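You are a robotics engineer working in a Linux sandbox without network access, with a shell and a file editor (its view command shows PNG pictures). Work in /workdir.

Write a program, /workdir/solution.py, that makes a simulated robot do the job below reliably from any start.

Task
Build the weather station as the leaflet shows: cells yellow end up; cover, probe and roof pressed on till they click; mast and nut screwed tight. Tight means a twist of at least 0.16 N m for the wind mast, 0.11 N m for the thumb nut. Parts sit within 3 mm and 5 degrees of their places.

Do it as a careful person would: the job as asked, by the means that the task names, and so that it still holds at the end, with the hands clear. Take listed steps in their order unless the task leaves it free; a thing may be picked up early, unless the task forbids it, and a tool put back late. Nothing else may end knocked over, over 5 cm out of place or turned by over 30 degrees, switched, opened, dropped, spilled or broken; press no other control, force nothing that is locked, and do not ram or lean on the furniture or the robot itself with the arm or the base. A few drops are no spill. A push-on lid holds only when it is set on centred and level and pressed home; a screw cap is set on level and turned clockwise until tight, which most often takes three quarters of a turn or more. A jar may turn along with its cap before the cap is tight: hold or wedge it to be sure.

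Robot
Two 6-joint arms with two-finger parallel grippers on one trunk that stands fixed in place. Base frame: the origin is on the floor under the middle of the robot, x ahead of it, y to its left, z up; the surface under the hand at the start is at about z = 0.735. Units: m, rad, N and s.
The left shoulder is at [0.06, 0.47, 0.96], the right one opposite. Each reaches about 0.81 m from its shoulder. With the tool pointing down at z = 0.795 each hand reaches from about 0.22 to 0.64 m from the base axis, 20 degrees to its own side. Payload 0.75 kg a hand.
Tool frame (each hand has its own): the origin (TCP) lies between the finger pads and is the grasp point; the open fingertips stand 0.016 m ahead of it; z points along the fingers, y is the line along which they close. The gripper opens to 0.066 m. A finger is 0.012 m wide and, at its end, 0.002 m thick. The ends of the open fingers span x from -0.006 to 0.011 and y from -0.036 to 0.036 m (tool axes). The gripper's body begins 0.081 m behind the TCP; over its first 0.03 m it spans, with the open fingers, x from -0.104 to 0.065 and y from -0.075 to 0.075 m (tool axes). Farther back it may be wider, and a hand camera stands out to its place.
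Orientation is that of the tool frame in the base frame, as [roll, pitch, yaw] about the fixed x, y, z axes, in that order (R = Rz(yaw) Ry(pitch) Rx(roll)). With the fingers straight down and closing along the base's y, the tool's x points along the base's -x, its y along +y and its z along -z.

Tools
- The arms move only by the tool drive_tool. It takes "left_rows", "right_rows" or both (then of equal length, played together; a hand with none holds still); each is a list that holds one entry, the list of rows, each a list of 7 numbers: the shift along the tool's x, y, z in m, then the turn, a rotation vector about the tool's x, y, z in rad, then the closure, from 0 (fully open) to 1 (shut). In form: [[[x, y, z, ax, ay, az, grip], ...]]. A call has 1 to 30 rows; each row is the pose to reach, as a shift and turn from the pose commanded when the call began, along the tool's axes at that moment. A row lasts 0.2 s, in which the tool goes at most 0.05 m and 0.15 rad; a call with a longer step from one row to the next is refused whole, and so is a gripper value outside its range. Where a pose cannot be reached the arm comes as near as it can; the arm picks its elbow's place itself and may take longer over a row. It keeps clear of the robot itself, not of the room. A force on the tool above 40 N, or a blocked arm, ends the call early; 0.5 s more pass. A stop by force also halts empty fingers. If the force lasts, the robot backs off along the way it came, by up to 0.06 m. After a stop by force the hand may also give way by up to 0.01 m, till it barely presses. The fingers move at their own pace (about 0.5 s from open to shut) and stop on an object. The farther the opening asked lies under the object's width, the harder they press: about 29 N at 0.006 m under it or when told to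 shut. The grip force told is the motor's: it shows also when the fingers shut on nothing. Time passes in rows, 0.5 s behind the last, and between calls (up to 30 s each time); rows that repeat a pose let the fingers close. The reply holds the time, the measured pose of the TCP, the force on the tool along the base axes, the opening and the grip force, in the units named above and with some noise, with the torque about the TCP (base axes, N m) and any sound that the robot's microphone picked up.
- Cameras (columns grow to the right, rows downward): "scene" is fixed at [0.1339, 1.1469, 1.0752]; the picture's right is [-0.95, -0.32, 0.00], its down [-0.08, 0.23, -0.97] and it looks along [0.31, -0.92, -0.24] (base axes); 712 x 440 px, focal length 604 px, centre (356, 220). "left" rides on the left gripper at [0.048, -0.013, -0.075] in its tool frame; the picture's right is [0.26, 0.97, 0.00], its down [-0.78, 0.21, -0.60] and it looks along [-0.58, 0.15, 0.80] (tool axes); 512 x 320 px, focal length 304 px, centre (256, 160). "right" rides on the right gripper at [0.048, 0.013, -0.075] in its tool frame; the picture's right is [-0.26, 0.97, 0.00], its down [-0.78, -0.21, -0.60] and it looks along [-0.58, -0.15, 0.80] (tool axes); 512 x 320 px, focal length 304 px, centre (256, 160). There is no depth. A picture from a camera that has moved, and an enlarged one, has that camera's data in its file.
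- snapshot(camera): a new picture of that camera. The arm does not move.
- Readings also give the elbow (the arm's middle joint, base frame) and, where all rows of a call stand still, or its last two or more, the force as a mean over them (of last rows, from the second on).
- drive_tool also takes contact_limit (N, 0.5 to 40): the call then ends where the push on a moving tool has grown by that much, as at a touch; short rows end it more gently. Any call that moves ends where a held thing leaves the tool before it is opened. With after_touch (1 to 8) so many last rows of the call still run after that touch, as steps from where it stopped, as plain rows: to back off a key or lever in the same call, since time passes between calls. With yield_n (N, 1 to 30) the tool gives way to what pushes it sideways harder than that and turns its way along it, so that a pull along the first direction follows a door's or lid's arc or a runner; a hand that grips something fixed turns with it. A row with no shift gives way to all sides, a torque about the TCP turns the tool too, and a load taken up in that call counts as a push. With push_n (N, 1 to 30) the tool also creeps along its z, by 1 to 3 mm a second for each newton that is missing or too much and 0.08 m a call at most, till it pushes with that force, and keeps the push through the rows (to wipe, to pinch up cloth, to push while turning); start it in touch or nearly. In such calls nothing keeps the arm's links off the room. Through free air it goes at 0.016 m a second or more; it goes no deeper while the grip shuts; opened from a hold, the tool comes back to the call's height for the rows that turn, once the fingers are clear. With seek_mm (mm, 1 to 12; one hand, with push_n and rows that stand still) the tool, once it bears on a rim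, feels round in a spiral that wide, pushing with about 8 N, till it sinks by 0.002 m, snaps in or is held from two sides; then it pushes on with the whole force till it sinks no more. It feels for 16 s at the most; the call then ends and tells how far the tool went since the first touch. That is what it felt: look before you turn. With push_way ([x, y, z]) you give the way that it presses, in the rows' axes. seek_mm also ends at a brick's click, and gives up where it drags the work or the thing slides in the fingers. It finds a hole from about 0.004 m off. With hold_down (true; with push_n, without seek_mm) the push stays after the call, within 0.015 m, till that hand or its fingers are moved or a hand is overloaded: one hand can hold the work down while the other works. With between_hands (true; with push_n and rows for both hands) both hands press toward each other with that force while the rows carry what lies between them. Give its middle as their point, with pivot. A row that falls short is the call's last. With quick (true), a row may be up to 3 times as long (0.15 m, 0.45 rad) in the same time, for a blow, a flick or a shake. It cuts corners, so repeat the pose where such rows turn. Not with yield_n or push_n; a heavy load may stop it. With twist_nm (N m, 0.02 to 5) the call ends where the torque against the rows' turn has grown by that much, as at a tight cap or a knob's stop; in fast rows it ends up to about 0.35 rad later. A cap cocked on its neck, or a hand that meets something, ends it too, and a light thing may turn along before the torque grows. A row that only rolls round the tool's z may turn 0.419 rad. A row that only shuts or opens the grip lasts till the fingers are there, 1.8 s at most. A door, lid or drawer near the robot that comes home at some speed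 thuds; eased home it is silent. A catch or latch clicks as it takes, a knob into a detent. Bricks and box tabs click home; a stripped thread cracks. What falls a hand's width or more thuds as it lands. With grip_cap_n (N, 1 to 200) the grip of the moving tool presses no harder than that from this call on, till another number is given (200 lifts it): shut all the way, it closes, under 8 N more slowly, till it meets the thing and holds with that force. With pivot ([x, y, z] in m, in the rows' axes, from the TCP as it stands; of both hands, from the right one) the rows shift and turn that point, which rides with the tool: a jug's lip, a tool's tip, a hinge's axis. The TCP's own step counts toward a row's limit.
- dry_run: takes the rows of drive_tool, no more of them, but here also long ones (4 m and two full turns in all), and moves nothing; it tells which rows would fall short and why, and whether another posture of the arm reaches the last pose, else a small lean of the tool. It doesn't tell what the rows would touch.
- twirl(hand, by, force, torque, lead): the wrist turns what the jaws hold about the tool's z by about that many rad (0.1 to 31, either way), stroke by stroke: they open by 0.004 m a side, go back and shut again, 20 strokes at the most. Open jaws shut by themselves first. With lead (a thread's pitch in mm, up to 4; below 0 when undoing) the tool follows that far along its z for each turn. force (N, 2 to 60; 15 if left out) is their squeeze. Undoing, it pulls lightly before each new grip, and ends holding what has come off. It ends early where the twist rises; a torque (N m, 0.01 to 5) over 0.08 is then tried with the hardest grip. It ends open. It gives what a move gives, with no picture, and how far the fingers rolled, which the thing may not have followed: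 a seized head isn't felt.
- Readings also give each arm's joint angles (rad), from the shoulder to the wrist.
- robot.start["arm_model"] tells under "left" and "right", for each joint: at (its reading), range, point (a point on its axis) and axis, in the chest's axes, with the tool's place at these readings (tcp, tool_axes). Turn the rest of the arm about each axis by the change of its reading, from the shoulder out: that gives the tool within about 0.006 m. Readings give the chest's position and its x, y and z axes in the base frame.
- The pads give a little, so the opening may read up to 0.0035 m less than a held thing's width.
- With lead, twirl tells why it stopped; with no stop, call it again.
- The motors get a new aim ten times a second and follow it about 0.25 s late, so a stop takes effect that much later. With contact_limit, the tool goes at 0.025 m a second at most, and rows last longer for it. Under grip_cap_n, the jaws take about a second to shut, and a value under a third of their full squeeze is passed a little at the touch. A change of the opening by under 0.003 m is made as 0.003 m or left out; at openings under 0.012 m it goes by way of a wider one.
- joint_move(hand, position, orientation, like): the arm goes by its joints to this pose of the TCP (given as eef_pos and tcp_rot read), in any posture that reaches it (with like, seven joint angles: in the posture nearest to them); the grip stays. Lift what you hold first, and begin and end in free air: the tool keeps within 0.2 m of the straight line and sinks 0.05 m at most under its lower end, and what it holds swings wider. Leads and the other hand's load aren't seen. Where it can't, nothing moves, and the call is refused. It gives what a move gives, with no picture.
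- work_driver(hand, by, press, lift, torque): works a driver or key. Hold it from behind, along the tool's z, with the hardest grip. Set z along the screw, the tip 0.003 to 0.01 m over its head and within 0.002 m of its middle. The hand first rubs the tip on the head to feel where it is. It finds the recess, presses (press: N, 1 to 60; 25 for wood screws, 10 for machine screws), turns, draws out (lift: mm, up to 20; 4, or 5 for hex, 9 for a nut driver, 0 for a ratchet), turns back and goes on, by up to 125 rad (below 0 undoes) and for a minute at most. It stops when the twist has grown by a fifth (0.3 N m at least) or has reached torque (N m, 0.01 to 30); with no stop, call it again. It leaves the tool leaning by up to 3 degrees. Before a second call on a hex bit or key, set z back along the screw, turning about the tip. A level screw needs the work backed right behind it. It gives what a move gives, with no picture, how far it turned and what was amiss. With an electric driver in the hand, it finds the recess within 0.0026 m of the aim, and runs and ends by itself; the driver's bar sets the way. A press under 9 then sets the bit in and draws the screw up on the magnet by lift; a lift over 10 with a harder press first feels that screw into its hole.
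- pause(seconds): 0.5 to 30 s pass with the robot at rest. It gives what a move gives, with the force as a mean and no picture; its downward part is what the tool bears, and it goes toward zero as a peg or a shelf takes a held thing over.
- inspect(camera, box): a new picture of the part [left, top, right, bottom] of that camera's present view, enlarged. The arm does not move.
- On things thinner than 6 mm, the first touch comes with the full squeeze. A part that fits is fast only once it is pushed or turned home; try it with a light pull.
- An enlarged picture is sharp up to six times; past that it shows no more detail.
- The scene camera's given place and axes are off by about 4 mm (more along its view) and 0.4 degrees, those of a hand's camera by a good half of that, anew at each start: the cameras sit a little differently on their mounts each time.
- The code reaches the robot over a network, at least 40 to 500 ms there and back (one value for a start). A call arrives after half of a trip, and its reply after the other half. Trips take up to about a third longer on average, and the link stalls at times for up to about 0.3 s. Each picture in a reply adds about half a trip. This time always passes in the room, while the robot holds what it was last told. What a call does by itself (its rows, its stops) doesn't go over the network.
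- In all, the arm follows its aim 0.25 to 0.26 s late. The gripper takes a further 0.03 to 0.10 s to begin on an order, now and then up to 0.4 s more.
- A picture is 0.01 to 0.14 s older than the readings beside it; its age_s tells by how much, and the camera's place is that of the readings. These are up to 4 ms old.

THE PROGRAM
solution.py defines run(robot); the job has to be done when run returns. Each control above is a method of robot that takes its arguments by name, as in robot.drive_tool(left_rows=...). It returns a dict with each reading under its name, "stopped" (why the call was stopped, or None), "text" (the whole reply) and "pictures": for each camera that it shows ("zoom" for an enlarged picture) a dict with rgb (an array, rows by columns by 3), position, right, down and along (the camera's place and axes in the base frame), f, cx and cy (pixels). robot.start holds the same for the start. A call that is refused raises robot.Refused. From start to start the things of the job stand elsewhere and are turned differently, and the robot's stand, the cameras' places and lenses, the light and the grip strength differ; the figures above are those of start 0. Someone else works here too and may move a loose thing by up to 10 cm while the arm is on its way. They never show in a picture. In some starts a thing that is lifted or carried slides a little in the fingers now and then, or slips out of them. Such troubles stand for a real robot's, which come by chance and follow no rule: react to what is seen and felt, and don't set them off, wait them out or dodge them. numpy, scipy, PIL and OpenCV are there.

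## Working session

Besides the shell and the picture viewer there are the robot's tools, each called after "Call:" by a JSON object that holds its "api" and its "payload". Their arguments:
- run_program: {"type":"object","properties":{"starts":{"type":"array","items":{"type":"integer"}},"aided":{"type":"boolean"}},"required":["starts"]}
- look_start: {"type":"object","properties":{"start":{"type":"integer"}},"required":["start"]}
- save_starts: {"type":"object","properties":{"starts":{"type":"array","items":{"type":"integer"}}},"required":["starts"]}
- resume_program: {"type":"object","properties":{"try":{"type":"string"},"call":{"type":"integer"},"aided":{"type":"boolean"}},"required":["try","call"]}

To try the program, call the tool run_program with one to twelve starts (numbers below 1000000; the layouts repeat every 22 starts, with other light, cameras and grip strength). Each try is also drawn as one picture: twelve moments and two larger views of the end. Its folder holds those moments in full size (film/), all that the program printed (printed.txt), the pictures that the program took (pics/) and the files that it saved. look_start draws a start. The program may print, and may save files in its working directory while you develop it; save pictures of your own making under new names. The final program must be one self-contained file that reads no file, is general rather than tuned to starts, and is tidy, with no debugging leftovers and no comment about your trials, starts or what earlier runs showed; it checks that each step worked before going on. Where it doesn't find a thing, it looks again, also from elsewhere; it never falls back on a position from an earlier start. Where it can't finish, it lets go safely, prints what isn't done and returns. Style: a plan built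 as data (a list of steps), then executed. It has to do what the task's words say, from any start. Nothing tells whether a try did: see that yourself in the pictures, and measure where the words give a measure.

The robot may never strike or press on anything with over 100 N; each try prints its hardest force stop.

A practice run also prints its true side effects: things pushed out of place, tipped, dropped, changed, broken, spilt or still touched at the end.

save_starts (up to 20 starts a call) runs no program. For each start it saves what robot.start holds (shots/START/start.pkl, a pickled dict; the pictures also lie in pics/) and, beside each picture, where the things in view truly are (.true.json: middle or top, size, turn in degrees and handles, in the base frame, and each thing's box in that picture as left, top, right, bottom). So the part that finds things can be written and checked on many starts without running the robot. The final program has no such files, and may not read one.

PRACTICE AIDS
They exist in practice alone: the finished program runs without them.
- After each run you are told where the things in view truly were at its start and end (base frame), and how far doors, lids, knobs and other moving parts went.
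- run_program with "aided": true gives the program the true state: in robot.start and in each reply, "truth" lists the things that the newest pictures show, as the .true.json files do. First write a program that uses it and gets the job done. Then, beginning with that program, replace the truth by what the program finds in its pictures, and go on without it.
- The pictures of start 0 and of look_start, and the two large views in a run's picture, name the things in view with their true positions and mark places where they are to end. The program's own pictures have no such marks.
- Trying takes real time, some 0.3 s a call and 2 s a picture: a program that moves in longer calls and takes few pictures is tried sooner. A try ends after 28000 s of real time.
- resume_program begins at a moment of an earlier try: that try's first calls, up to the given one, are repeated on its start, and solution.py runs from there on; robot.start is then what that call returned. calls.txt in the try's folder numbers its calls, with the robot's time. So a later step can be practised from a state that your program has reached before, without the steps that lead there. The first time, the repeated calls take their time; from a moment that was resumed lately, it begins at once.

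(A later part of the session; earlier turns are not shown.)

```bash
cd /workdir && cat src/i_bench.py src/j_plan.py src/k_build.py
```

```text
# --------------------------------------------------------- knowing the bench

# Poses of a hand for the survey: x, y to its own side, z, azimuth, tilt, roll.
SURVEY = [(.25, .48, 1.05, 15, -18, 0), (.34, .42, 1.07, 60, -8, 0), (.37, .52, 1.07, 0, 0, 0),
          (.50, .44, 1.05, 65, 0, 0), (.50, .52, 1.05, 0, 5, 0), (.55, .58, 1.02, 0, 0, 85),
          (.55, .42, 1.03, 0, 15, 45), (.44, .36, 1.07, -30, 15, 0), (.38, .46, 1.03, -90, 0, 0),
          (.25, .30, 1.05, 10, -20, 0), (.25, .06, 1.04, 0, -16, 0), (.36, .20, 1.08, 0, 0, -45),
          (.48, .22, 1.05, -25, 10, 0), (.54, .24, 1.01, -60, 25, -30), (.50, .12, 1.03, -10, 28, 0),
          (.44, .10, 1.08, 20, 20, 30), (.36, .06, 1.05, 0, 0, 0), (.42, .00, 1.02, -45, 25, -45),
          (.40, .22, 1.00, -80, 20, -50), (.50, .34, 1.00, 0, 0, 100)]
PARKED = (.25, .45, 1.08, 0, 0, 0)
TABLE_HEIGHT = 0.735
SPINS = {"rotor": (40, 80), "vane": range(24, 360, 24)}       # turns that these may take once they are on the mast
# Neighbourhoods in which a part may be set down to be taken anew.
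STAGING = [(0.36, 0.0), (0.40, 0.20), (0.40, -0.20), (0.42, 0.42), (0.42, -0.42)]


def posture(arm, x, y, z, azimuth, tilt, roll):
    R = pointing(arm.side * azimuth * DEG, tilt * DEG, arm.side * roll * DEG)
    return inverse(arm.shoulder, pose((x, arm.side * y, z), R))


class Bench:
    """The two arms, and what is known of the things before them."""

    def __init__(self, robot):
        self.arms = [Arm(robot, name) for name in HANDS]
        self.arms[0].other, self.arms[1].other = self.arms[::-1]
        self.chance = np.random.default_rng(0)
        self.mat = self.base = None
        self.fixtures, self.loose, self.built = [], [], []

    def things(self, *without):
        return [thing for thing in [self.base] + self.fixtures + self.built + self.loose if thing not in without]

    def scene(self, viewer):
        """All that may show in a picture of this arm's camera, but for its own fingers."""
        return self.things() + viewer.other.body()

    def room(self, arm, *without, alone=False):
        things = self.things(arm.load, *without)
        things += [thing.at(thing.T @ pose(rotation=rot_z(turn * DEG))) for thing in things
                   if thing in self.built for turn in SPINS.get(thing.kind, ())]
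        return Room(arm, self.mat, things, None if alone else arm.other)

    # Moving about

    def go(self, arm, q):
        """Takes an arm round all obstacles to these joint angles."""
        path = self.room(arm).route(q, self.chance)
        if path is None and self.park(arm.other):
            path = self.room(arm).route(q, self.chance)
        if path is None:
            raise Trouble(f"the {arm.name} arm finds no free way")
        arm.follow([via for via in path for _ in range(2)][:-1], 0.7 if arm.load else 1.0)

    def park(self, arm):
        """Takes an empty hand out of the way; tells whether it had to move."""
        q = posture(arm, *PARKED)
        if arm.load or np.abs(arm.q - q).max() < 0.1:
            return False
        path = self.room(arm).route(q, self.chance)
        if path:
            arm.follow([via for via in path for _ in range(2)][:-1])
        return bool(path)

    # Looking

    def survey(self):
        """Each hand in turn takes pictures of its half of the table."""
        views = []
        for arm in self.arms:
            arm.other.follow([posture(arm.other, *PARKED)])
            for place in SURVEY:
                arm.follow([posture(arm, *place)] * 2)
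                views.append(arm.look())
        self.arms[-1].follow([posture(self.arms[-1], *PARKED)])
        return views

    def take_stock(self, wanted):
        """Calibrates the arms, and finds the board and the parts."""
        views = self.survey()
        for arm in self.arms:
            own = [view for view in views if view.arm is arm]
            seat_camera(arm, own)
            arm.gain[:] = balance(own, TABLE_HEIGHT)
            for view in own:
                arm.finish(view)
        tracks = find_tracks(views)
        calibrate(self.arms, views, tracks)
        mat, _ = find_board(views, TABLE_HEIGHT)
        levelling = turned(np.eye(4), swing(mat.T[:3, 2], UP), mat.T[:3, 3])
        calibrate(self.arms, views, tracks, shifted(levelling, UP * (TABLE_HEIGHT + MAT_THICKNESS - mat.T[2, 3])))
        self.mat, self.base = find_board(views, TABLE_HEIGHT)
        self.fixtures = [Thing(kind, self.mat.T) for kind in HOLDERS + ["leaflet"]]
        self.loose = search(wanted, views, self.mat, self.things())

    def viewpoints(self, arm, ball, points, elevation, side):
        """Joint angles from which the camera sees these points in a ball (middle, radius), the best first.

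        The best are near and at about this elevation; if a level direction is given, they look along or against it.
        """
        middle, radius = ball
        target, scene = Thing("ball", pose(middle), Shape(block("black", *[(-radius / MM, radius / MM)] * 3))), self.scene(arm)
        distances = 0.165 + radius + np.array([0, 0.05, 0.11, 0.18, 0.26])
        mounts = np.array([pose((0, 0, -d), rot_z(roll)) for d in distances for roll in (0, -0.6, 0.6)]) @ inv(arm.true_mount)
        rated, here = [], arm.q
        for azimuth, rise in itertools.product(np.arange(0, 360, 12) * DEG, np.array([14, 22, 31, 41, 52, 64, 80]) * DEG):
            axes = rot_z(azimuth) @ rot_y(math.pi / 2 + rise) @ rot_z(-math.pi / 2)
            qs = inverse(arm.shoulder, pose(middle, axes) @ mounts)
            if arm.in_range(qs).any():
                eye, unhidden = middle - distances[1] * axes[:, 2], np.ones(len(points), bool)
                for piece, T in in_line(eye, target, scene):
                    origin, local = apply(inv(T), eye), apply(inv(T), points)
                    unhidden &= (piece.entry(origin, local - origin) > 0.98) | (piece.distance(local) < MM)
                worth = 5 * unhidden.mean() - ((rise - elevation) / 0.5) ** 2 - 4 * np.repeat(distances, 3) \
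                    - 0.4 * strain(qs) - 0.12 * np.abs(qs - here).max(1)
                worth += 0 if side is None else 4 * min(abs(side @ axes[:, 2]), 0.8)
                rated += [item for item in zip(worth, qs) if arm.in_range(item[1])]
        return [q for _, q in sorted(rated, key=lambda item: -item[0])]

    def go_to_see(self, arm, ball, points, elevation, side=None):
        """Takes the camera to the best free viewpoint; returns the level direction across its line of sight."""
        if arm.width < FULL_OPENING - 4 * MM:
            arm.open_to(FULL_OPENING)
        room = self.room(arm)
        free = (q for q in self.viewpoints(arm, ball, points, elevation, side)
                if room.spare(q, FULL_OPENING, 20 * MM) >= 20 * MM)
        for q in itertools.islice(free, 4):
            path = room.route(q, self.chance)
            if path:
                arm.follow([via for via in path for _ in range(2)])
                return unit(np.cross(ball[0] - (arm.hand @ arm.true_mount)[:3, 3], UP))
        raise Trouble(f"the {arm.name} camera finds no place to look from")

    def views_of(self, arm, ball, points, elevation, side=None):
        """Two enlarged pictures of a ball, from different sides."""
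        views = []
        for _ in range(2):
            side = self.go_to_see(arm, ball, points, elevation, side)
            views.append(arm.look(*ball))
        return views

    # Places to set things down

    def stages(self, thing, rooms):
        """Sites on free ground at which this part would rest."""
        others = [t for t in self.things(thing) if t.kind != "leaflet"]
        tree = cKDTree(np.vstack([apply(t.T, t.shape.skin)[:, :2] for t in others]))
        grid = np.array(list(itertools.product(np.arange(0.30, 0.56, 0.01), np.arange(-0.55, 0.56, 0.01))))
        local = apply(inv(self.mat.T), np.c_[grid, np.zeros(len(grid))])
        inside = (self.mat.shape.points[:, :2].max(0) - np.abs(local[:, :2])).min(1)
        free = tree.query(grid)[0] - thing.shape.radius
        usable = (free > 12 * MM) & (np.abs(inside) > min(thing.shape.radius, 45 * MM) + 10 * MM)
        sites = []
        for zone in STAGING:
            worth = np.where(usable, np.minimum(free, 0.07) - 0.25 * np.linalg.norm(grid - zone, axis=1), -1)
            k = np.argmax(worth)
            place = np.r_[grid[k], self.mat.T[2, 3] - (MAT_THICKNESS if inside[k] < 0 else 0)]
            for about_x, about_y, steps in STAGE_RESTS[thing.kind] if usable[k] else ():
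                for yaw in np.arange(steps) * 2 * math.pi / steps:
                    R = rot_z(yaw) @ rot_y(about_y * DEG) @ rot_x(about_x * DEG)
                    sites.append(Site(thing.at(resting(thing.kind, R, place)), rooms, spins=True))
        return sites


STAGE_RESTS = {kind: [(0, 0, 1)] for kind in RESTS} | {
    "cell": [(0, 0, 1), (0, 90, 12)], "cover": [(0, 0, 9), (90, 0, 12), (0, 90, 12)], "probe": [(0, 90, 12)],
    "tube": [(0, 0, 1), (0, 90, 12)], "funnel": [(0, 0, 1), (0, 59, 12)], "mast": [(0, 94, 12)],
    "nut": [(0, 0, 1), (0, 90, 12)]}


# ------------------------------------------------------------------ the plan

@dataclass(frozen=True)
class Step:
    """A part goes on or into its host, down a guide of `travel` mm to `place` (mm, in the host's frame)."""
    part: str
    host: str
    place: tuple
    travel: float
    finish: str = "set"
    force: float = 9.0
    torque: float = 0.0


PLAN = [
    Step("cell", "base", (HOLDER - CELL_STEP, 0, 26.5), 33.5, "set", 25),
    Step("cell", "base", (HOLDER + CELL_STEP, 0, 26.5), 33.5, "set", 25),
    Step("cover", "base", (HOLDER, 0, 26), 50, "click", 29),
    Step("probe", "base", (TEMP, 0, 27.5), 10, "click", 29),
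    Step("louvre", "probe", (0, 0, 10), 62),
    Step("louvre", "probe", (0, 0, 23), 49),
    Step("louvre", "probe", (0, 0, 36), 36),
    Step("louvre", "probe", (0, 0, 49), 23),
    Step("roof", "probe", (0, 0, 63.5), 8.5, "click", 29),
    Step("tube", "base", (RAIN, 0, 26), 17.5),
    Step("funnel", "tube", (0, 0, 60.5), 9.5),
    Step("mast", "base", (WIND, 0, 27.5), 10, "screw", 4, 0.16),
    Step("rotor", "mast", (0, 0, 97.5), 72.5),
    Step("ring", "mast", (0, 0, 127.5), 42.5),
    Step("vane", "mast", (0, 0, 135.5), 34.5),
    Step("nut", "mast", (0, 0, 160), 10, "screw", 4, 0.11),
]
HOVER, FIRST_TURN = 12 * MM, 45 * DEG


# ------------------------------------------------------------------ handling

def note(*_):
    pass


def keep(*_):
    pass


def sample(thing, count=40):
    return apply(thing.T, thing.shape.skin[::max(1, len(thing.shape.skin) // count)])


class Builder(Bench):
    """Takes the parts and puts them in their places."""

    def host(self, step):
        return next(thing for thing in [self.base] + self.built if thing.kind == step.host)

    def seat(self, step):
        return self.host(step).T @ pose(np.array(step.place) * MM)

    def nearest_arm(self, point):
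        return min(self.arms, key=lambda arm: norm(point - arm.shoulder))

    def examine(self, thing):
        """Fits a loose part to new close pictures; returns them."""
        arm = self.nearest_arm(thing.middle)
        self.park(arm.other)
        side = thing.T[:3, 2] if thing.kind in ("cover", "tube") and lean(thing.T) > 0.5 else None
        views = self.views_of(arm, (thing.middle, thing.shape.radius + 12 * MM), sample(thing), 38 * DEG, side)
        before = thing.T.copy()
        fit({thing: resting_belief(thing, self.mat, 4 * MM)}, views, self.scene(arm), (6, 4, 2.5, 1.5))
        support = fit({thing: grounded_belief(thing, self.mat)}, views, self.scene(arm), (2, 1.2, 0.8, 0.5))
        if thing.kind == "cover":
            note("openness", openness(thing, views))
            if (openness(thing, views) or 0) < 0:
                turn_over(thing)
        note("examine", thing.kind, support[thing], colouring(thing, views, self.scene(arm)), d6(before, thing.T))
        keep("look_" + thing.kind, views, [thing], self.scene(arm))
        return views

    def pick(self, thing, hold, views):
        arm, style = hold.arm, hold.style
        grip = inv(thing.T) @ hold.hand
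        self.park(arm.other)
        arm.open_to(style.opening)
        self.go(arm, arm.joints(shifted(hold.hand, hold.away)))
        view, before = arm.look(), thing.T.copy()
        support = fit({thing: belief(thing, 0.8 * MM, 0.005)}, [view], self.scene(arm), (2, 1.2, 0.8), 0.3 * MM)
        note("pre", support[thing], colouring(thing, [view], self.scene(arm)), d6(before, thing.T))
        keep("pre_" + thing.kind, [view], [thing], self.scene(arm))
        hand = thing.T @ grip
        if not arm.settle(hand, PAD, np.array([1.3, 1.3, 1.2]) * MM):
            raise Trouble(f"the fingers cannot get round the {thing.kind}")
        note("at", d6(arm.hand, hand))
        arm.open_to(0)
        note("width", mm(arm.width), style.span, d6(arm.hand, hand))
        if not -5 < arm.width / MM - style.span < 3:
            raise Trouble(f"the fingers did not get the {thing.kind}")
        across, middle = arm.hand[:3, 1], apply(thing.T, [0, 0, apply(grip, PAD)[2]])
        thing.T = shifted(thing.T, across * (across @ (arm.hand[:3, 3] - middle)))
        arm.hold(thing)
        arm.slide(shifted(arm.hand, UP * LIFT))
        note("lifted", mm(arm.width))

    def hold_at(self, site, arm, style):
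        """The best pose at this site for the hand that holds its part."""
        turns = (0, 180) if arm.load.kind == "cover" else np.arange(0, 360, 5)
        hold = site.best(arm, style, site.thing.T @ [pose(rotation=rot_z(turn * DEG)) for turn in turns] @ inv(arm.grip))
        if hold.arm is None:
            raise Trouble(f"the {arm.load.kind} cannot be set down as it is held")
        return hold

    def track(self, views, scene, host):
        """Follows the base, which may slide, and the host, which may lean."""
        before = self.base.T
        fit({self.base: belief(self.base, (1.5 * MM, 1.5 * MM, 0.5 * MM), (0.002, 0.002, 0.006))}, views, scene, (5, 3, 2, 1.2), MM)
        for thing in self.built:
            thing.T = self.base.T @ inv(before) @ thing.T
        if host is not self.base:
            fit({host: belief(host, (1.5 * MM, 1.5 * MM, 0.5 * MM), 0.008)}, views, scene, (4, 2.5, 1.5), MM)

    def measure_load(self, arm, step):
        """Looks at the held part over its seat with both cameras, and notes how it sits in the hand."""
        thing, host, watcher = arm.load, self.host(step), arm.other
        entry = apply(self.seat(step), [0, 0, step.travel * MM])
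        top = apply(thing.T, [0, 0, min(thing.shape.height, 0.08)])
        ball = (entry + top) / 2 - UP * 8 * MM, max(norm(top - entry) / 2 + 16 * MM, min(thing.shape.radius, 0.05) + 8 * MM)
        points = np.vstack([sample(thing, 30), entry + circle(12 * MM, 0, 12)])
        views = self.views_of(watcher, ball, points, 20 * DEG) + [arm.look()]
        before, hb, bb = thing.T.copy(), host.T.copy(), self.base.T.copy()
        scene, trials = self.scene(watcher), []
        self.track(views, scene, host)
        for slip in np.array([0, -7, 7]) * MM:
            thing.T = shifted(before, slip * UP)
            trials.append((fit({thing: belief(thing, 3 * MM, (0.05, 0.15, 0.05), arm.hand[:3, :3])},
                               views, scene, (7, 5, 3, 2, 1.2), MM)[thing][1] * (0.93 if slip else 1), slip, thing.T))
        thing.T = max(trials)[2]
        support = fit({host: belief(host, 0.5 * MM, 0.002), thing: belief(thing, MM, 0.02)}, views, scene, (2, 1.2, 0.8, 0.5), MM)
        note("measure", support[thing], support[host], [t[0] for t in trials], "in hand", d6(inv(arm.hand) @ before, inv(arm.hand) @ thing.T), "base", d6(bb, self.base.T), "host", d6(hb, host.T))
        keep("hover_" + thing.kind, views, [thing, host], scene)
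        arm.hold(thing)

    def over(self, arm, step, height):
        """The hand's pose that holds its part straight over the seat, so far above its home."""
        seat, T = self.seat(step), arm.load.T
        turn = heading(seat[:3, :3].T @ rot(swing(T[:3, 2], seat[:3, 2])) @ T[:3, 0])
        turn = math.pi * round(turn / math.pi) if step.part == "cover" else turn
        return seat @ pose((0, 0, height), rot_z(turn)) @ inv(arm.grip)

    def offset(self, arm, step):
        """Where the held part's foot is, seen from its seat."""
        return apply(inv(self.seat(step)), arm.load.T[:3, 3])

    def fetch(self, step):
        """Brings the step's part over its seat."""
        seat = self.seat(step)
        thing = min((t for t in self.loose if t.kind == step.part), key=lambda t: norm(t.middle - seat[:3, 3]))
        while True:
            views = self.examine(thing)
            rooms = {arm: self.room(arm, thing, alone=True) for arm in self.arms}
            goal = Site(thing.at(seat), rooms, step.travel * MM + HOVER, FIRST_TURN * (step.finish == "screw"), True)
            hold, site, there = first_leg(Site(thing, rooms), goal, lambda: self.stages(thing, rooms))
            note("hold", hold.arm.name, hold.style.tilt / DEG, hold.style, hold.cost, "direct" if site is goal else site.thing.T[:3, 3])
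            arm = hold.arm
            self.pick(thing, hold, views)
            if site is goal:
                hold = self.hold_at(goal, arm, hold.style)
                self.go(arm, arm.joints(shifted(hold.hand, UP * goal.rise)))
                return hold
            self.set_down(site, there)

    def set_down(self, site, hold):
        arm = hold.arm
        if lean(site.thing.T) < 0.1 and arm.load.kind != "cover":
            hold = self.hold_at(site, arm, hold.style)
        self.go(arm, arm.joints(shifted(hold.hand, UP * LIFT)))
        low = heights_over_ground(apply(hold.hand @ arm.grip, arm.load.shape.points), self.mat).min()
        hand = shifted(hold.hand, -UP * low)
        arm.settle(shifted(hand, 5 * MM * UP), PAD, 3 * MM)
        for _, push in itertools.islice(arm.descent(PAD, apply(hand, PAD)[2]), 10):
            if push > 2 or arm.hand[2, 3] < hand[2, 3] - 2 * MM:
                break
        note("down", d6(arm.hand, hand))
        self.let_go(hold)

    def lower(self, arm, step, patience):
        """Lowers the held part toward its seat; tells whether it got into its guide.

        Until it is inside, it is pushed with no more than `patience`.
        """
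        arm.clicked, inside = False, False
        for reply, push in itertools.islice(arm.descent(arm.grip[:3, 3], self.seat(step)[2, 3]), 50):
            height = self.offset(arm, step)[2]
            inside = height < (step.travel - 2.5) * MM or arm.clicked
            home = {"click": arm.clicked, "set": push and height < 1.8 * MM, "screw": inside and push > 2}[step.finish]
            if home or reply["stopped"] or push > (step.force if inside else patience) or height < -5 * MM:
                break
        note("lowered", inside, arm.clicked, mm(self.offset(arm, step)))
        arm.ease()
        return inside

    def insert(self, arm, step):
        """Lines the held part up over its seat and lowers it, and tries anew if it meets a rim."""
        for patience in step.force * np.array([0.35, 0.35, 0.55, 0.75]):
            self.measure_load(arm, step)
            if arm.settle(self.over(arm, step, (step.travel + 3) * MM), arm.grip[:3, 3], np.array([0.7, 0.7, 2]) * MM):
                note("aligned", mm(self.offset(arm, step)))
                if self.lower(arm, step, patience):
                    return
            arm.slide(shifted(arm.hand, HOVER * UP))
        raise Trouble(f"the {step.part} does not go in")

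    def sweep(self, hold, T, centre):
        """How far the open hand can go round a vertical axis from this pose: anticlockwise, and clockwise."""
        arm, room = hold.arm, self.room(hold.arm)

        def free(angle):
            q = arm.joints(turned(T, angle * UP, centre))
            return q is not None and strain(q) < 2.2 and room.spare(q, hold.style.opening, 2 * MM) >= 2 * MM

        return [way * max(itertools.takewhile(lambda a: free(way * a), np.arange(3, 76, 3) * DEG), default=0.0)
                for way in (1, -1)]

    def let_go(self, hold):
        arm = hold.arm
        arm.hold(None)
        arm.open_to(hold.style.opening)
        arm.slide(shifted(arm.hand, hold.away))
```

```bash
cd /workdir && cat dev/harness.py dev/x_common.py dev/t_exp.py dev/build.py dev/lib.py dev/plan.py dev/show.py dev/mot.py dev/sub.py
```

```text
# ==== dev harness
import pickle,base64,time,sys,zlib,traceback
from PIL import Image
np.set_printoptions(suppress=True,precision=2,linewidth=200)
WANT=dict(cell=2,cover=1,probe=1,louvre=4,roof=1,tube=1,funnel=1,mast=1,rotor=1,ring=1,vane=1,nut=1)
class Proxy:
    def __init__(s,robot,n=0): s._r=robot;s.n=n;s.start=robot.start;s.Refused=robot.Refused;s.log=open('log.txt','w',buffering=1)
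    def __getattr__(s,name):
        f=getattr(s._r,name)
        def call(**k):
            s.n+=1;r=f(**k)
            if name not in('snapshot','inspect'):
                extra=[l for l in r['text'].split('\n') if not l.startswith(('clock','left_','right_','chest','left joints','right joints','stops so far'))]
                o={a:b for a,b in k.items() if not a.endswith('_rows')}
                if extra or r.get('stopped'): say(f'  [{s.n}] {o}',r.get('stopped'),' | '.join(extra)[:400])
            return r
        return call
PX=None
def say(*a):
    t=' '.join(f'{x:.2f}' if isinstance(x,float) else str(x) for x in a)
    if PX: PX.log.write(t+'\n')
    else: print(t)
note=say
def mm(v): return np.round(np.asarray(v)*1e3,1)
def d6(A,B): d=difference(A,B);return f'{mm(d[:3])}mm {np.round(d[3:]/DEG,1)}deg'
def state(b):
    ths=[b.mat,b.base]+b.fixtures+b.built+b.loose
    ix=lambda t:None if t is None else ths.index(t)
    return dict(things=[(t.kind,t.T,{k:v for k,v in t.__dict__.items() if k not in('kind','T','shape')}) for t in ths],fix=[ix(t) for t in b.fixtures],built=[ix(t) for t in b.built],loose=[ix(t) for t in b.loose],
      arms=[{k:(ix(v) if k=='load' else v) for k,v in a.__dict__.items() if k not in('robot','other')} for a in b.arms],n=PX.n if PX else 0)
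def restore(s,robot,cls=None):
    cls=cls or globals().get('Builder',Bench);b=cls.__new__(cls);ths=[Thing(k,T) for k,T,_ in s['things']]
    for t,(_,_,e) in zip(ths,s['things']): t.__dict__.update(e)
    b.mat,b.base=ths[:2];b.fixtures,b.built,b.loose=[[ths[i] for i in s[k]] for k in('fix','built','loose')];b.chance=np.random.default_rng(0);b.arms=[]
    for d in s['arms']:
        a=Arm.__new__(Arm);a.clicked=a.adrift=False;a.__dict__.update(d);a.robot=robot;a.load=None if d['load'] is None else ths[d['load']];b.arms.append(a)
    b.arms[0].other,b.arms[1].other=b.arms[::-1]
    return b
def checkpoint(b,tag=''):
    pickle.dump(state(b),open(f'ck{PX.n}.pkl','wb'));say(f'== checkpoint {PX.n} {tag} t={time.time()-T0:.0f}')
T0=time.time()
def overlay(v,ths,scene,g=.65):
    im=(255*(np.clip(v.rgb*v.gain,0,255)/255.)**g).astype(np.uint8)
    for th in ths:
        if v.depth(th.middle)<.03:continue
        P,N,I=outline(v,th,in_line(v.eye,th,scene),70 if th.kind!='base' else 300)
        for u in v.project(P): cv2.circle(im,(int(u[0]*16-8),int(u[1]*16-8)),14,(0,255,0) if th is ths[0] else (255,0,255),-1,shift=4)
    return im
def keep(tag,views,ths,scene):
    ims=[cv2.resize(overlay(v,ths,scene),(640,400),interpolation=cv2.INTER_AREA) for v in views]
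    Image.fromarray(np.hstack(ims)).save(f'o{PX.n:04d}_{tag}.jpg',quality=88)
    pickle.dump(([(cv2.imencode('.png',v.rgb)[1],v.f,v.centre,v.T,np.packbits(v.free),v.gain) for v in views],[(t.kind,t.T,round(t.shape.solids[0].points[:,1].min()*2e3) if t.kind=='hand' else None) for t in ths+[t for t in scene if t not in ths]],len(ths)),open(f'o{PX.n:04d}_{tag}.pkl','wb'))
def begin(robot):
    global PX
    if CK:
        s=pickle.loads(zlib.decompress(base64.b64decode(CK)));PX=Proxy(robot,s['n']);b=restore(s,PX)
        for a in b.arms:
            old=a.read;a.take(robot.start);say('resumed',a.name,d6(old,a.read),mm(a.width))
            if not a.load: a.rebase()
        return b
    PX=Proxy(robot);b=globals().get('Builder',Bench)(PX);b.take_stock(WANT);say('found',len(b.loose),[(t.kind,round(t.rating,2)) for t in b.loose if t.rating<.5]);checkpoint(b,'stock');return b
MOTION=[];WAYS=[]
_play=Arm.play
def _logged(self,aims):
    r=_play(self,aims)
    with open('motion.pkl','ab') as f:pickle.dump((PX.n,self.name,self.shoulder,self.aim,self.read,self.force,self.torque,self.width),f)
    return r
Arm.play=_logged
def tilt_of(T): return np.round(T[:2,2]/DEG,1)
def finish(b,hold,step,th):
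    arm=hold.arm;b.let_go(hold);b.loose.remove(th);b.built.append(th)
    w=arm.other;ball=(th.middle,min(th.shape.radius,.07)+.015);v=[w.look(*ball),arm.look()];S=b.things()+arm.body()+w.body()
    b.track(v,S,b.host(step));th.T=b.seat(step)@pose(rotation=rot_z(heading(b.seat(step)[:3,:3].T@th.T[:3,0])))
    say('after',fit({th:belief(th,(MM,MM,3*MM),(.02,.02,.3))},v,S,(5,3,2,1),.5*MM)[th],mm(apply(inv(b.seat(step)),th.T[:3,3])),tilt_of(th.T));keep('done_'+th.kind,v,[th,b.host(step)],S)
    R=b.seat(step)[:3,:3];th.T=b.seat(step)@pose((0,0,0),rot_z(heading(R.T@th.T[:3,0])))
    checkpoint(b,'done')
def rep(tag,arm,H0,c):
    say('  '+tag,round(rotvec(arm.hand[:3,:3]@H0[:3,:3].T)[2]/DEG,1),'pad',mm(apply(arm.hand@inv(H0),c)-c),'M',arm.torque,'F',arm.force@rot_z(arm.q[0]),'w',mm(arm.width))
def screw(b,hold,step,twist,most):
    arm=hold.arm;th=arm.load;w=arm.other;H1=arm.hand;H0=shifted(H1,-UP*b.offset(arm,step)[2]*.7)
    c=np.r_[b.seat(step)[:2,3],apply(H0,PAD)[2]];hi,lo=b.sweep(hold,H0,c);say('sweep',hi/DEG,lo/DEG)
    arm.orbit(shifted(H1,-UP*2*MM),c,lo);rep('first',arm,H0,c);arm.hold(None);ball=(b.seat(step)[:3,3]+UP*.012,.03)
    for k in range(most):
        arm.open_to(hold.style.opening)
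        if k%4==0:keep('s',[w.look(*ball)],[th,b.base],b.things())
        arm.orbit(H0,c,hi);arm.open_to(0);rep('shut',arm,H0,c)
        r=arm.orbit(H0,c,lo,twist_nm=twist);rep('stroke',arm,H0,c)
        if r['stopped']:break
    keep('tight',[w.look(*ball)],[th,b.base],b.things())
    arm.open_to(hold.style.opening);arm.rebase();arm.orbit(H0,c,hi);arm.open_to(0);rep('shut',arm,H0,c)
    for a in np.arange(hi-2*DEG,hi-26*DEG,-2*DEG):
        arm.orbit(H0,c,a);rep('more',arm,H0,c)
    keep('over',[w.look(*ball)],[th,b.base],b.things());arm.ease()
    hold.away=-BACK_OFF*arm.hand[:3,2]
def run(robot):
    b=begin(robot)
    for step in PLAN[11:]:
        hold=b.fetch(step);arm=hold.arm;th=arm.load
        b.insert(arm,step)
        if step.finish=='screw':screw(b,hold,step,.2 if step.part=='mast' else .14,30)
        finish(b,hold,step,th)
# usage: build.py tail.py [checkpoint.pkl]   |  build.py final
import sys,glob,base64,zlib
s=''.join(open(f).read() for f in sorted(glob.glob('src/*.py')))
if sys.argv[1]!='final':
    ck=base64.b64encode(zlib.compress(open(sys.argv[2],'rb').read())).decode() if len(sys.argv)>2 else ''
    s+=open('dev/harness.py').read()+open('dev/x_common.py').read()+f'CK={ck!r}\n'+open(sys.argv[1]).read()
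compile(s,'solution.py','exec');open('solution.py','w').write(s);print(len(s.splitlines()),'lines')
import sys,glob,pickle,time;sys.path.insert(0,'dev')
from PIL import ImageDraw
from sheet import *
for f in sorted(glob.glob('src/*.py')):exec(compile(open(f).read(),f,'exec'))
exec(compile(open('dev/harness.py').read(),'harness','exec'))
def draw(v,ths,scene=None,g=.6): return overlay(v,ths,scene or ths,g)
def kind_of(t): return t['name'].split()[-1]
def load(p): return restore(pickle.load(open(p,'rb')),None)
def layout(st):
    b=load('runs/013_start1/ck83.pkl')
    if st in(1,3): return load(f'runs/013_start{st}/ck83.pkl')
    V,m,bs,tr=pickle.load(open(f'dev/v{st}.pkl','rb'));b.mat.T=m;b.base.T=bs
    for f in b.fixtures:f.T=m
    b.loose=[Thing(k,T) for k,T in pickle.load(open(f'dev/f{st}.pkl','rb'))];return b
def kept(p):
    vs,ts,n=pickle.load(open(p,'rb'));V=[]
    for png,f,c,T,free,g in vs:
        v=View(cv2.imdecode(png,1),f,c,T);v.free=np.unpackbits(free)[:v.free.size].reshape(v.free.shape)>0;v.gain=g;V.append(v)
    S=[Thing(k,T,hand_shape(abs(w)) if k=='hand' else LIMB if k=='limb' else None) for k,T,w in ts];return V,S[:n],S
class A:pass
def stream(p):
    with open(p,'rb') as f:
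        while f.peek(1):yield pickle.load(f)
exec(open('dev/lib.py').read())
for st in map(int,sys.argv[1:]):
    b=layout(st);out=[];t0=time.time()
    for step in PLAN:
        host=[t for t in [b.base]+b.built if t.kind==step.host][0];S=host.T@pose(np.array(step.place)*MM)
        th=min((t for t in b.loose if t.kind==step.part),key=lambda t:norm(t.middle-S[:3,3]));txt=step.part
        for leg in range(4):
            rooms={a:b.room(a,th,alone=True) for a in b.arms}
            start=Site(th,rooms);goal=Site(th.at(S),rooms,step.travel*MM+HOVER,FIRST_TURN*(step.finish=='screw'),True)
            try: h,site,h2=first_leg(start,goal,lambda:b.stages(th,rooms));arm,style=h.arm,h.style
            except Trouble: txt+=f' FAIL({len(start.holds)},{len(goal.holds)})';break
            txt+=f" {arm.name[0]}{style.tilt/DEG:.0f}{'r'*bool(style.roll)}{'E'*style.endwise}{'L'*bool(style.along)}{'^'*int(h.away[2]==LIFT)}({h.cost:.1f}+{h2.cost:.1f})"
            if site is goal:break
            g=inv(th.T)@h.hand;th.T=h2.hand@inv(g) if step.part in('rotor','vane') else site.thing.T;txt+='>'
        th.T=S;b.loose.remove(th);b.built.append(th);out.append(txt)
    print(st,f'{time.time()-t0:.0f}s',' | '.join(out),flush=True)
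# show.py run pattern... -> pics/a.png (one row per overlay file)
import sys,glob,numpy as np
from PIL import Image,ImageDraw
run=glob.glob(f'runs/{sys.argv[1]}*')[0];fs=sorted(f for p in sys.argv[2:] for f in glob.glob(f'{run}/o*{p}*.jpg'))
tiles=[]
for f in fs:
    a=Image.open(f)
    for k in range(a.width//640):
        t=a.crop((640*k,0,640*k+640,400));ImageDraw.Draw(t).text((4,4),f.split('/')[-1][:-4],fill=(255,0,255));tiles.append(t)
cols=3 if len(tiles)<=9 else 4;w=560 if cols==3 else 450;h=w*5//8;rows=-(-len(tiles)//cols)
out=Image.new('RGB',(w*min(cols,len(tiles)),h*rows))
for i,t in enumerate(tiles):out.paste(t.resize((w,h),Image.LANCZOS),(i%cols*w,i//cols*h))
out.save('pics/a.png');print(len(tiles),'tiles')
exec(open('dev/lib.py').read())
np.set_printoptions(precision=1)
prev={}
for n,name,sh,aim,read,F,M,w in stream(glob.glob(f'runs/{sys.argv[1]}*/motion.pkl')[0]):
    q=inverse(sh,read);c=inverse(sh,aim);el,wr,_=arm_points(sh,q);A=rot_z(q[0]);tau=np.array([np.cross(UP,wr-sh),np.cross(A[:,1],wr-sh),np.cross(A[:,1],wr-el)])@F
    if name in prev and int(sys.argv[2])<=n<=int(sys.argv[3]):
        f=lambda v:' '.join(f'{x:6.1f}' for x in np.clip(v,-999,999))
        print(n,name[0],'dc',f((c-prev[name][0])[:5]*1e3),'| dq',f((q-prev[name][1])[:5]*1e3),'| lead',f((c-q)[:5]*1e3),'| tau',f(tau))
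    prev[name]=c,q
def sub(f,a,b,n=1):
    f=f if '/' in f else __import__('glob').glob(f'src/{f}_*.py')[0]
    s=open(f).read();assert s.count(a)==n,(f,a,s.count(a));open(f,'w').write(s.replace(a,b))
```

```bash
cd /workdir && ls runs/028_start3 | head -80 && tail -120 runs/028_start3/log.txt | cut -c1-220
```

```text
calls.txt
ck1011.pkl
ck839.pkl
ck916.pkl
ck961.pkl
film
film.png
log.txt
motion.pkl
o0661_look_mast.jpg
o0661_look_mast.pkl
o0664_pre_mast.jpg
o0664_pre_mast.pkl
o0676_hover_mast.jpg
o0676_hover_mast.pkl
o0690_s.jpg
o0690_s.pkl
o0707_s.jpg
o0707_s.pkl
o0724_s.jpg
o0724_s.pkl
o0741_s.jpg
o0741_s.pkl
o0758_s.jpg
o0758_s.pkl
o0775_s.jpg
o0775_s.pkl
o0792_s.jpg
o0792_s.pkl
o0809_s.jpg
o0809_s.pkl
o0817_tight.jpg
o0817_tight.pkl
o0834_over.jpg
o0834_over.pkl
o0839_done_mast.jpg
o0839_done_mast.pkl
o0846_look_rotor.jpg
o0846_look_rotor.pkl
o0849_pre_rotor.jpg
o0849_pre_rotor.pkl
o0863_hover_rotor.jpg
o0863_hover_rotor.pkl
o0885_hover_rotor.jpg
o0885_hover_rotor.pkl
o0916_done_rotor.jpg
o0916_done_rotor.pkl
o0924_look_ring.jpg
o0924_look_ring.pkl
o0928_pre_ring.jpg
o0928_pre_ring.pkl
o0939_hover_ring.jpg
o0939_hover_ring.pkl
o0961_done_ring.jpg
o0961_done_ring.pkl
o0969_look_vane.jpg
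o0969_look_vane.pkl
o0973_pre_vane.jpg
o0973_pre_vane.pkl
o0987_hover_vane.jpg
o0987_hover_vane.pkl
o1011_done_vane.jpg
o1011_done_vane.pkl
o1019_look_nut.jpg
o1019_look_nut.pkl
o1023_pre_nut.jpg
o1023_pre_nut.pkl
o1034_hover_nut.jpg
o1034_hover_nut.pkl
o1048_hover_nut.jpg
o1048_hover_nut.pkl
o1061_hover_nut.jpg
o1061_hover_nut.pkl
o1075_hover_nut.jpg
o1075_hover_nut.pkl
pics
printed.txt
solution.py
ways.pkl
    low [-3.7 -0.7] 45.70 f 5.96 F [20.86 -0.38  5.  ]
    low [-5.2 -1.4] 42.50 f 6.08 F [13.57 -0.68  2.6 ]
    low [-5.3 -1.4] 42.40 f 5.60 F [-5.8  -0.66 -1.2 ]
    low [-6.  -1.3] 40.20 f 8.20 F [12.31  1.03  4.1 ]
    low [-8.1 -1.7] 36.40 f 8.12 F [-7.92  0.35 -1.4 ]
    low [-8.1 -1.5] 34.30 f 7.39 F [11.24 -0.3   4.1 ]
    low [-7.5 -1.6] 33.30 f 7.35 F [ 6.72 -0.27  3.3 ]
    low [-7.3 -1.9] 32.80 f 7.75 F [ 8.06 -0.21  5.3 ]
lowered True False [-3.  -6.4 32.8]
after (0.6990291262135923, 72) [-0.   0.4  1.3] [-0.   0.1]
== checkpoint 916 done t=1567
examine ring (0.8319327731092437, 198) 0.65 [ 0.6  2.1 -1.1]mm [0.5 3.5 6.7]deg
hold right 40.00 Style(tilt=0.6981317007977318, roll=0, span=22, low=2, azimuth=None, along=None, endwise=False) 0.70 direct
pre (0.8484848484848485, 84) 0.81 [ 0.3 -0.8 -0.3]mm [0. 0. 0.]deg
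    swoop [-0.4 -0.7 -0.9] [ 1.2 -1.   0.4 -2.  -2.9  1.7]
    swoop [-0.4  0.6  0.2] [-1.   0.9 -1.1  0.5 -0.1 -0.3]
at [ 0.4 -0.7 -0.2]mm [0.4 0.1 0. ]deg
width 20.70 22 [-0.3 -1.2 -0.5]mm [0.  0.4 0. ]deg
lifted 20.70
measure (0.5864978902953587, 139) (0.9365079365079365, 59) [144, 42.78, 37.2] in hand [-0.5  0.5 -1.2]mm [-1.3  3.1  0.9]deg base [0. 0. 0.]mm [0. 0. 0.]deg host [-0.5 -0.2 -1.3]mm [-0.1 -0.   0. ]deg
    swoop [ 1.  -0.5  1. ] [-0.4 -0.3  2.4 -0.8 -4.9  1.6]
    swoop [-0.2 -0.9  0.8] [-0.8  3.  -1.6  1.9 -3.1 -1.1]
    swoop [ 0.3  0.2 -0.2] [-0.1  2.8 -2.2 -0.2 -1.8  1. ]
aligned [ 0.1  0.4 45.3]
    low [-0.7 -0.6] 43.40 f 0.00 F [ 3.75 -0.32  5.5 ]
    low [-0.7 -0.6] 40.40 f 0.00 F [-5.59  0.44  2.4 ]
    low [-0.6 -0.5] 37.70 f 0.00 F [5.02 0.26 4.9 ]
    low [-0.4 -0.3] 32.60 f 0.00 F [ 4.46 -0.73  4.  ]
    low [-0.2 -0.4] 27.00 f 0.00 F [ 2.56 -1.11  5.1 ]
    low [-0.7 -0.3] 19.70 f 0.00 F [ 4.17 -0.17  4.3 ]
    low [-0.4 -0.3] 14.70 f 0.00 F [2.75 0.66 5.7 ]
    low [-0.6 -0.4] 9.40 f 0.00 F [2.97 0.31 5.2 ]
    low [-0.1 -0.1] 3.30 f 0.00 F [-0.14 -0.14  4.2 ]
    low [-0.2  0.5] 2.80 f 0.00 F [ 3.32 -0.04  7.9 ]
    low [0.1 0.4] 2.70 f 1.20 F [ 0.29 -1.13  7.  ]
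    low [-0.5  0.1] 2.40 f 2.70 F [-8.77  0.05  6.3 ]
    low [-0.6 -0.2] 0.20 f 4.58 F [-0.49 -0.78  8.2 ]
    low [-0.6 -0.2] -0.00 f 4.49 F [ 7.71  0.15 11.4 ]
lowered True False [-0.4 -0.2 -0. ]
after (0.6936416184971098, 120) [ 0.3 -0.6  2.2] [-0.5  0.6]
== checkpoint 961 done t=1766
examine vane (0.746031746031746, 94) 0.96 [0.3 1.8 0.9]mm [0.4 2.2 0.2]deg
hold right 40.00 Style(tilt=0.6981317007977318, roll=0, span=22, low=14, azimuth=None, along=None, endwise=False) 1.11 direct
pre (0.8163265306122449, 40) 0.95 [ 0.3 -0.9 -0.9]mm [ 0.1 -0.1 -0.1]deg
    swoop [-0.6 -1.4 -0.4] [-1.4  3.4 -2.8  3.6 -3.4 -2.3]
    swoop [-0.1 -1.8 -2.1] [-0.2  1.9 -2.7  5.7 -4.5 -5.7]
    swoop [-0.3 -0.4  0.4] [ 0.4  3.9 -6.1  2.4 -3.3 -0.4]
at [ 0.4  0.4 -0.4]mm [-0.   0.2 -0.2]deg
width 20.50 22 [-1.   0.2 -0.5]mm [-0.1  0.4 -0.2]deg
lifted 20.50
measure (0.7078651685393258, 126) (0.9411764705882353, 32) [123, 109.74000000000001, 107.88000000000001] in hand [ 0.1 -0.6  1.5]mm [0.8 0.8 0.8]deg base [0. 0. 0.]mm [0. 0. 0.]deg host [-0.2 -0.3  0.7]mm [-0.  -0.1 -0. 
    swoop [ 1.2 -0.3  1.6] [-1.9  5.4 -9.  -1.4 -1.5 -1.4]
    swoop [1.7 0.7 2.1] [-2.   3.2 -3.3  0.4 -2.6 -3.3]
    swoop [ 1.  -0.7  0. ] [-1.4  2.6 -2.5  1.6 -2.8 -2.3]
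    swoop [ 0.3 -0.7 -0.8] [-0.9  5.1 -8.4  1.9  1.6 -1.8]
aligned [ 0.7 -0.2 36.7]
    low [-0.7  0.4] 34.60 f 0.00 F [ 3.17 -0.81  4.3 ]
    low [-0.3  0.6] 33.40 f 0.00 F [ 2.54 -0.31  4.8 ]
    low [-0.4  0.9] 32.60 f 0.00 F [ 2.26 -0.59  4.9 ]
    low [-0.3  0.8] 31.70 f 0.00 F [ 3.24 -1.16  4.3 ]
    low [-0.5  0.5] 30.60 f 0.00 F [ 1.9  -1.08  5.9 ]
    low [-0.6  0.4] 28.10 f 0.00 F [ 3.11 -0.03  5.3 ]
    low [-0.4  0.6] 23.70 f 0.00 F [ 2.12 -0.3   5.2 ]
    low [-0.4  0.4] 16.80 f 0.00 F [-6.3  -0.29  2.  ]
    low [-0.4  0.8] 11.80 f 0.00 F [3.04 0.32 5.9 ]
    low [-0.2  0.7] 6.70 f 0.00 F [ 3.24 -1.16  4.1 ]
    low [-0.3  0.6] 5.80 f 0.00 F [ 2.54 -0.73  4.8 ]
    low [-0.3  0.6] 5.80 f 0.00 F [1.91 0.19 6.  ]
    low [-0.5  0.5] 3.40 f 1.20 F [ 1.98 -0.44  4.8 ]
    low [-0.5  0.1] 1.90 f 1.04 F [ 3.11 -0.31  4.4 ]
    low [-0.3  0.4] 1.40 f 1.24 F [ 3.67 -0.46  7.  ]
lowered True False [0.1 0.1 1.4]
after (0.7383177570093458, 79) [ 0.1 -0.2  2.6] [-0.4  0.2]
== checkpoint 1011 done t=1956
examine nut (0.8103448275862069, 141) 0.79 [-0.3  1.   1.2]mm [-1.7  0.7  7.8]deg
hold right 40.00 Style(tilt=0.6981317007977318, roll=0, span=26, low=2.5, azimuth=None, along=None, endwise=False) 0.51 direct
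pre (0.7727272727272727, 68) 0.90 [ 0.3 -0.3 -0.9]mm [ 0. -0.  0.]deg
    swoop [ 1.  -0.5 -0.4] [-1.3 -0.2 -3.2  4.9 -0.8 -4.1]
    swoop [ 0.9 -0.7 -0.4] [-0.1 -2.1 -1.5  3.7 -1.2 -2.5]
at [-0.9  0.7  0.4]mm [-0.1  0.2  0. ]deg
width 25.00 26 [-1.4 -0.1  0.6]mm [-0.   0.   0.1]deg
lifted 25.00
measure (0.8351648351648352, 152) (0.9629629629629629, 26) [160, 151.59, 149.73000000000002] in hand [ 0.6  0.  -0.7]mm [-0.3  1.   0.1]deg base [0. 0. 0.]mm [0. 0. 0.]deg host [0.  0.2 0.7]mm [0.2 0.1 0. ]deg
    swoop [ 1.4 -2.2  1.7] [-0.8  1.6 -3.7  0.4 -2.2  0.2]
    swoop [ 0.9 -0.6  0.6] [-0.6  2.2 -3.7  2.1 -1.7  0.9]
    swoop [-0.9  0.2 -3.4] [-1.2  2.  -8.5  1.2  1.  -0.1]
    swoop [ 1.1 -0.7  3.5] [-0.8  3.8 -6.   3.7 -0.3 -1.2]
    swoop [ 0.5 -0.6  0.2] [ 0.2  3.1 -4.5  2.8 -1.5 -0.7]
aligned [ 0.8  0.  13.2]
    low [-1.4  1.1] 9.60 f 0.00 F [ 6.39 -0.79  4.8 ]
    low [-1.   1.4] 9.50 f 0.00 F [ 4.74 -1.5   6.3 ]
lowered False False [-0.9  0.2  9.5]
measure (0.8486486486486486, 157) (0.967741935483871, 30) [163, 150.66, 150.66] in hand [-1.  -0.7  0.4]mm [ 0.1 -0.5  1. ]deg base [0. 0. 0.]mm [0. 0. 0.]deg host [-1.3 -0.3  0.3]mm [-0.1  0.1 -0. ]deg
    swoop [-0.3  0.6  0.6] [-0.2  4.2 -7.1  1.6  0.   2.2]
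    swoop [ 0.7 -1.  -1.2] [ 1.   2.1 -4.9  1.8 -2.   1.3]
    swoop [-0.7  0.2  0.7] [ 0.2  2.6 -4.2  2.8 -3.2  0.1]
aligned [-0.6 -0.4 13.7]
    low [0.1 0.2] 11.70 f 0.00 F [ 3.85 -0.27  4.1 ]
    low [0.8 0. ] 9.70 f 0.00 F [ 6.83 -1.25  6.1 ]
    low [0.8 0.3] 9.70 f 0.00 F [ 5.33 -1.01  6.8 ]
lowered False False [-0.3  0.4  9.7]
measure (0.8579234972677595, 157) (0.8928571428571429, 25) [164, 152.52, 149.73000000000002] in hand [ 0.6  0.7 -0.3]mm [ 0.1 -1.6  0.2]deg base [0. 0. 0.]mm [0. 0. 0.]deg host [ 1.2  0.7 -0.4]mm [0.  0.1 0. ]deg
    swoop [-1.  -0.3 -0.9] [ 0.1  3.2 -2.4  5.  -3.5 -1.7]
    swoop [-0.3  1.3  0.4] [-0.8  0.3  2.8  5.  -5.6 -3.7]
    swoop [ 0.7 -0.5  0.4] [-0.4 -0.6  5.2  6.4 -6.9 -5.5]
    swoop [ 0.  -0.2 -0.4] [-0.3  0.3  3.   6.1 -5.5 -5.9]
aligned [ 0.1 -0.1 12.6]
    low [-0.3 -0.3] 11.00 f 0.00 F [32.5  -0.26  1.6 ]
    low [-0.5 -0.4] 10.70 f 0.00 F [31.39  0.29  2.1 ]
    low [-0.5 -0.4] 10.70 f 1.20 F [27.92  0.25  2.6 ]
lowered False False [ 0.2 -0.8 10.7]
measure (0.8864864864864865, 164) (0.9259259259259259, 25) [159, 147.87, 149.73000000000002] in hand [-0.5  0.3 -0.2]mm [-0.5  1.4  0.4]deg base [0. 0. 0.]mm [0. 0. 0.]deg host [ 1.1  1.  -0.4]mm [-0.  -0.1  0. ]deg
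    swoop [-0.5 -1.   0.3] [-1.   4.7 -6.2  5.6  0.2 -3.8]
    swoop [ 0.1 -0.7  1.1] [-0.1  7.6 -9.6  4.1  1.6 -2.2]
    swoop [ 0.6  0.2 -0.6] [ 1.1  4.3 -5.6  2.  -0.2 -1.1]
aligned [ 0.2  0.6 12.4]
    low [-0.4  0.6] 12.20 f 0.00 F [14.88 -0.75 -1.7 ]
    low [-0.1  0.6] 11.70 f 1.20 F [24.9  -0.11  1.  ]
    low [-1.6 -0.6] 11.40 f 2.70 F [-3.37  0.52 -2.7 ]
lowered False False [-0.3 -1.  11.4]
```

View /workdir/start0/pics/000_scene.png

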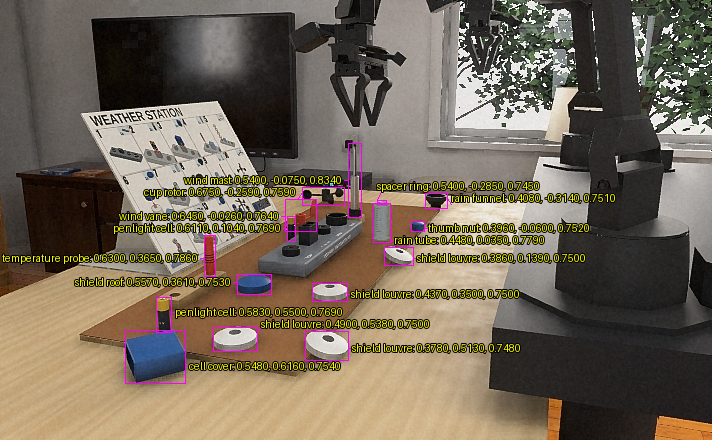

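```bash
cd /workdir && python3 dev/show.py 028 1048_hover 0834_over 0817_tight 0676_hover 1011_done && grep -n "sweep\|stroke\|more\|shut\|first" runs/028_start3/log.txt | cut -c1-160 | tail -40
```

```text
10 tiles
60:  stroke -62.10 pad [-2.4  2.8  1.1] M [ 0.16 -0.15  0.14] F [-24.48  -1.36   0.7 ] w 16.60
61:  shut 15.10 pad [ 2.2 -1.   2. ] M [ 0.23 -0.33 -0.21] F [-26.43  -0.14   1.  ] w 16.50
62:  stroke -61.20 pad [-1.9  3.1  1.8] M [ 0.22 -0.14  0.38] F [-25.51  -1.01   1.7 ] w 16.60
63:  shut 14.70 pad [ 2.4 -0.8  1. ] M [-0.38  0.05  0.1 ] F [ 9.34 -0.03  3.7 ] w 16.60
64:  stroke -61.60 pad [-1.8  3.   1.3] M [ 0.28 -0.08  0.36] F [-25.    -1.53   1.2 ] w 16.60
65:  shut 15.00 pad [ 2.2 -0.6  1.6] M [ 0.25 -0.27 -0.23] F [-25.83   0.78   0.9 ] w 16.60
66:  stroke -61.50 pad [-1.3  2.8  2. ] M [ 0.26 -0.14  0.29] F [-24.6   -1.26   1.1 ] w 16.60
67:  shut 15.30 pad [ 2.2 -0.4  0.7] M [-0.33  0.05  0.13] F [ 7.89 -0.43  2.3 ] w 16.60
68:  stroke -61.90 pad [-1.8  2.9  1. ] M [ 0.29 -0.1   0.3 ] F [-25.38  -1.69   0.  ] w 16.60
69:  shut 14.90 pad [ 2.3 -1.1  0.9] M [-0.29  0.27  0.22] F [20.11 -0.62  6.5 ] w 16.60
70:  stroke -61.60 pad [-0.8  3.1  1.4] M [ 0.26 -0.04  0.34] F [-24.87  -1.72   0.8 ] w 16.60
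71:  shut 14.70 pad [ 2.4 -0.6  1.5] M [-0.34  0.04  0.05] F [ 9.48 -0.01  3.1 ] w 16.60
72:  stroke -61.80 pad [-1.6  2.8  1.5] M [ 0.23 -0.08  0.3 ] F [-23.88  -1.19   1.4 ] w 16.60
73:  shut 14.60 pad [ 1.9 -1.2  1.2] M [-0.22  0.07  0.08] F [-19.31   1.05   1.5 ] w 16.60
74:  stroke -61.70 pad [-1.1  3.   1.6] M [ 0.25 -0.11  0.33] F [-25.29  -1.68   2.  ] w 16.60
75:  shut 14.80 pad [ 1.9 -1.4  2. ] M [-0.27  0.05  0.08] F [-15.97   1.1    0.9 ] w 16.60
76:  stroke -61.60 pad [-0.8  3.1  2.2] M [ 0.27 -0.06  0.3 ] F [-26.22  -0.49   1.1 ] w 16.60
77:  shut 15.00 pad [ 2.1 -1.2  1.4] M [-0.21 -0.09 -0.05] F [-19.53   0.57   1.9 ] w 16.60
78:  stroke -61.70 pad [-0.8  3.1  1.9] M [ 0.2  -0.05  0.31] F [-11.51  -0.83   1.3 ] w 16.60
79:  shut 14.90 pad [ 2.3 -0.9  1.4] M [ 0.2  -0.25 -0.2 ] F [-25.97   1.9    0.4 ] w 16.60
80:  stroke -61.60 pad [-1.2  3.3  1.6] M [ 0.28 -0.05  0.25] F [-24.64  -1.55   0.7 ] w 16.60
81:  shut 15.00 pad [ 2.2  0.3 -1.7] M [-0.22  0.18  0.07] F [ 9.88 -0.33  3.2 ] w 16.60
82:  stroke -61.70 pad [-2.2  2.9 -1. ] M [ 0.24 -0.07  0.29] F [-26.67  -0.7    0.6 ] w 16.60
83:  shut 14.90 pad [2.4 0.5 1.8] M [ 0.21 -0.27 -0.21] F [-24.79  -0.12   0.1 ] w 16.60
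84:  stroke -61.60 pad [-1.3  3.1  2.1] M [ 0.23 -0.1   0.29] F [-24.55  -0.81   0.4 ] w 16.60
85:  shut 14.90 pad [ 2.3 -1.2  1.4] M [ 0.02 -0.39 -0.19] F [-27.58   0.46   1.4 ] w 16.60
86:  stroke -61.80 pad [-1.1  2.9  2. ] M [ 0.29 -0.06  0.33] F [-25.62  -1.39   0.7 ] w 16.60
87:  shut 14.80 pad [ 2.3 -1.4 -0.3] M [ 0.34 -0.22 -0.14] F [-25.48   0.26  -0.1 ] w 16.60
88:  more 13.80 pad [ 2.2 -1.5 -0.2] M [-0.07  0.2   0.25] F [35.31 -2.06 -3.1 ] w 16.60
89:  more 11.70 pad [ 1.5 -1.6 -0.1] M [-0.1   0.32  0.38] F [35.27 -0.21 -4.1 ] w 16.60
90:  more 9.90 pad [ 1.3 -1.6 -0.1] M [-0.08  0.27  0.31] F [31.81 -1.37 -3.  ] w 16.60
91:  more 8.00 pad [ 1.2 -1.3 -0.1] M [-0.09  0.31  0.32] F [31.   -0.01 -3.7 ] w 16.60
92:  more 5.50 pad [ 0.7 -1.9 -0.2] M [-0.26  0.23  0.26] F [34.7  -0.25 -4.8 ] w 16.60
93:  more 3.90 pad [ 0.7 -1.7 -0.3] M [-0.08  0.34  0.25] F [29.64 -1.03 -3.4 ] w 16.60
94:  more 1.80 pad [ 0.4 -1.9 -0.2] M [-0.09  0.23  0.23] F [32.01 -0.74 -4.9 ] w 16.80
95:  more -0.10 pad [ 0.3 -1.6 -0.2] M [-0.09  0.27  0.25] F [29.51 -0.82 -3.2 ] w 16.60
96:  more -1.50 pad [ 0.4 -1.4 -0.6] M [-0.17  0.2   0.27] F [28.33 -2.28 -2.  ] w 16.60
97:  more -3.70 pad [ 0.1 -1.6 -0.5] M [-0.14  0.29  0.32] F [29.93 -1.27 -4.5 ] w 16.60
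98:  more -5.60 pad [-0.2 -1.5 -0.5] M [-0.11  0.2   0.32] F [27.28 -1.3  -4.  ] w 16.60
99:  more -7.50 pad [-0.4 -1.5 -0.5] M [-0.16  0.25  0.34] F [26.16 -1.83 -2.8 ] w 16.60
```

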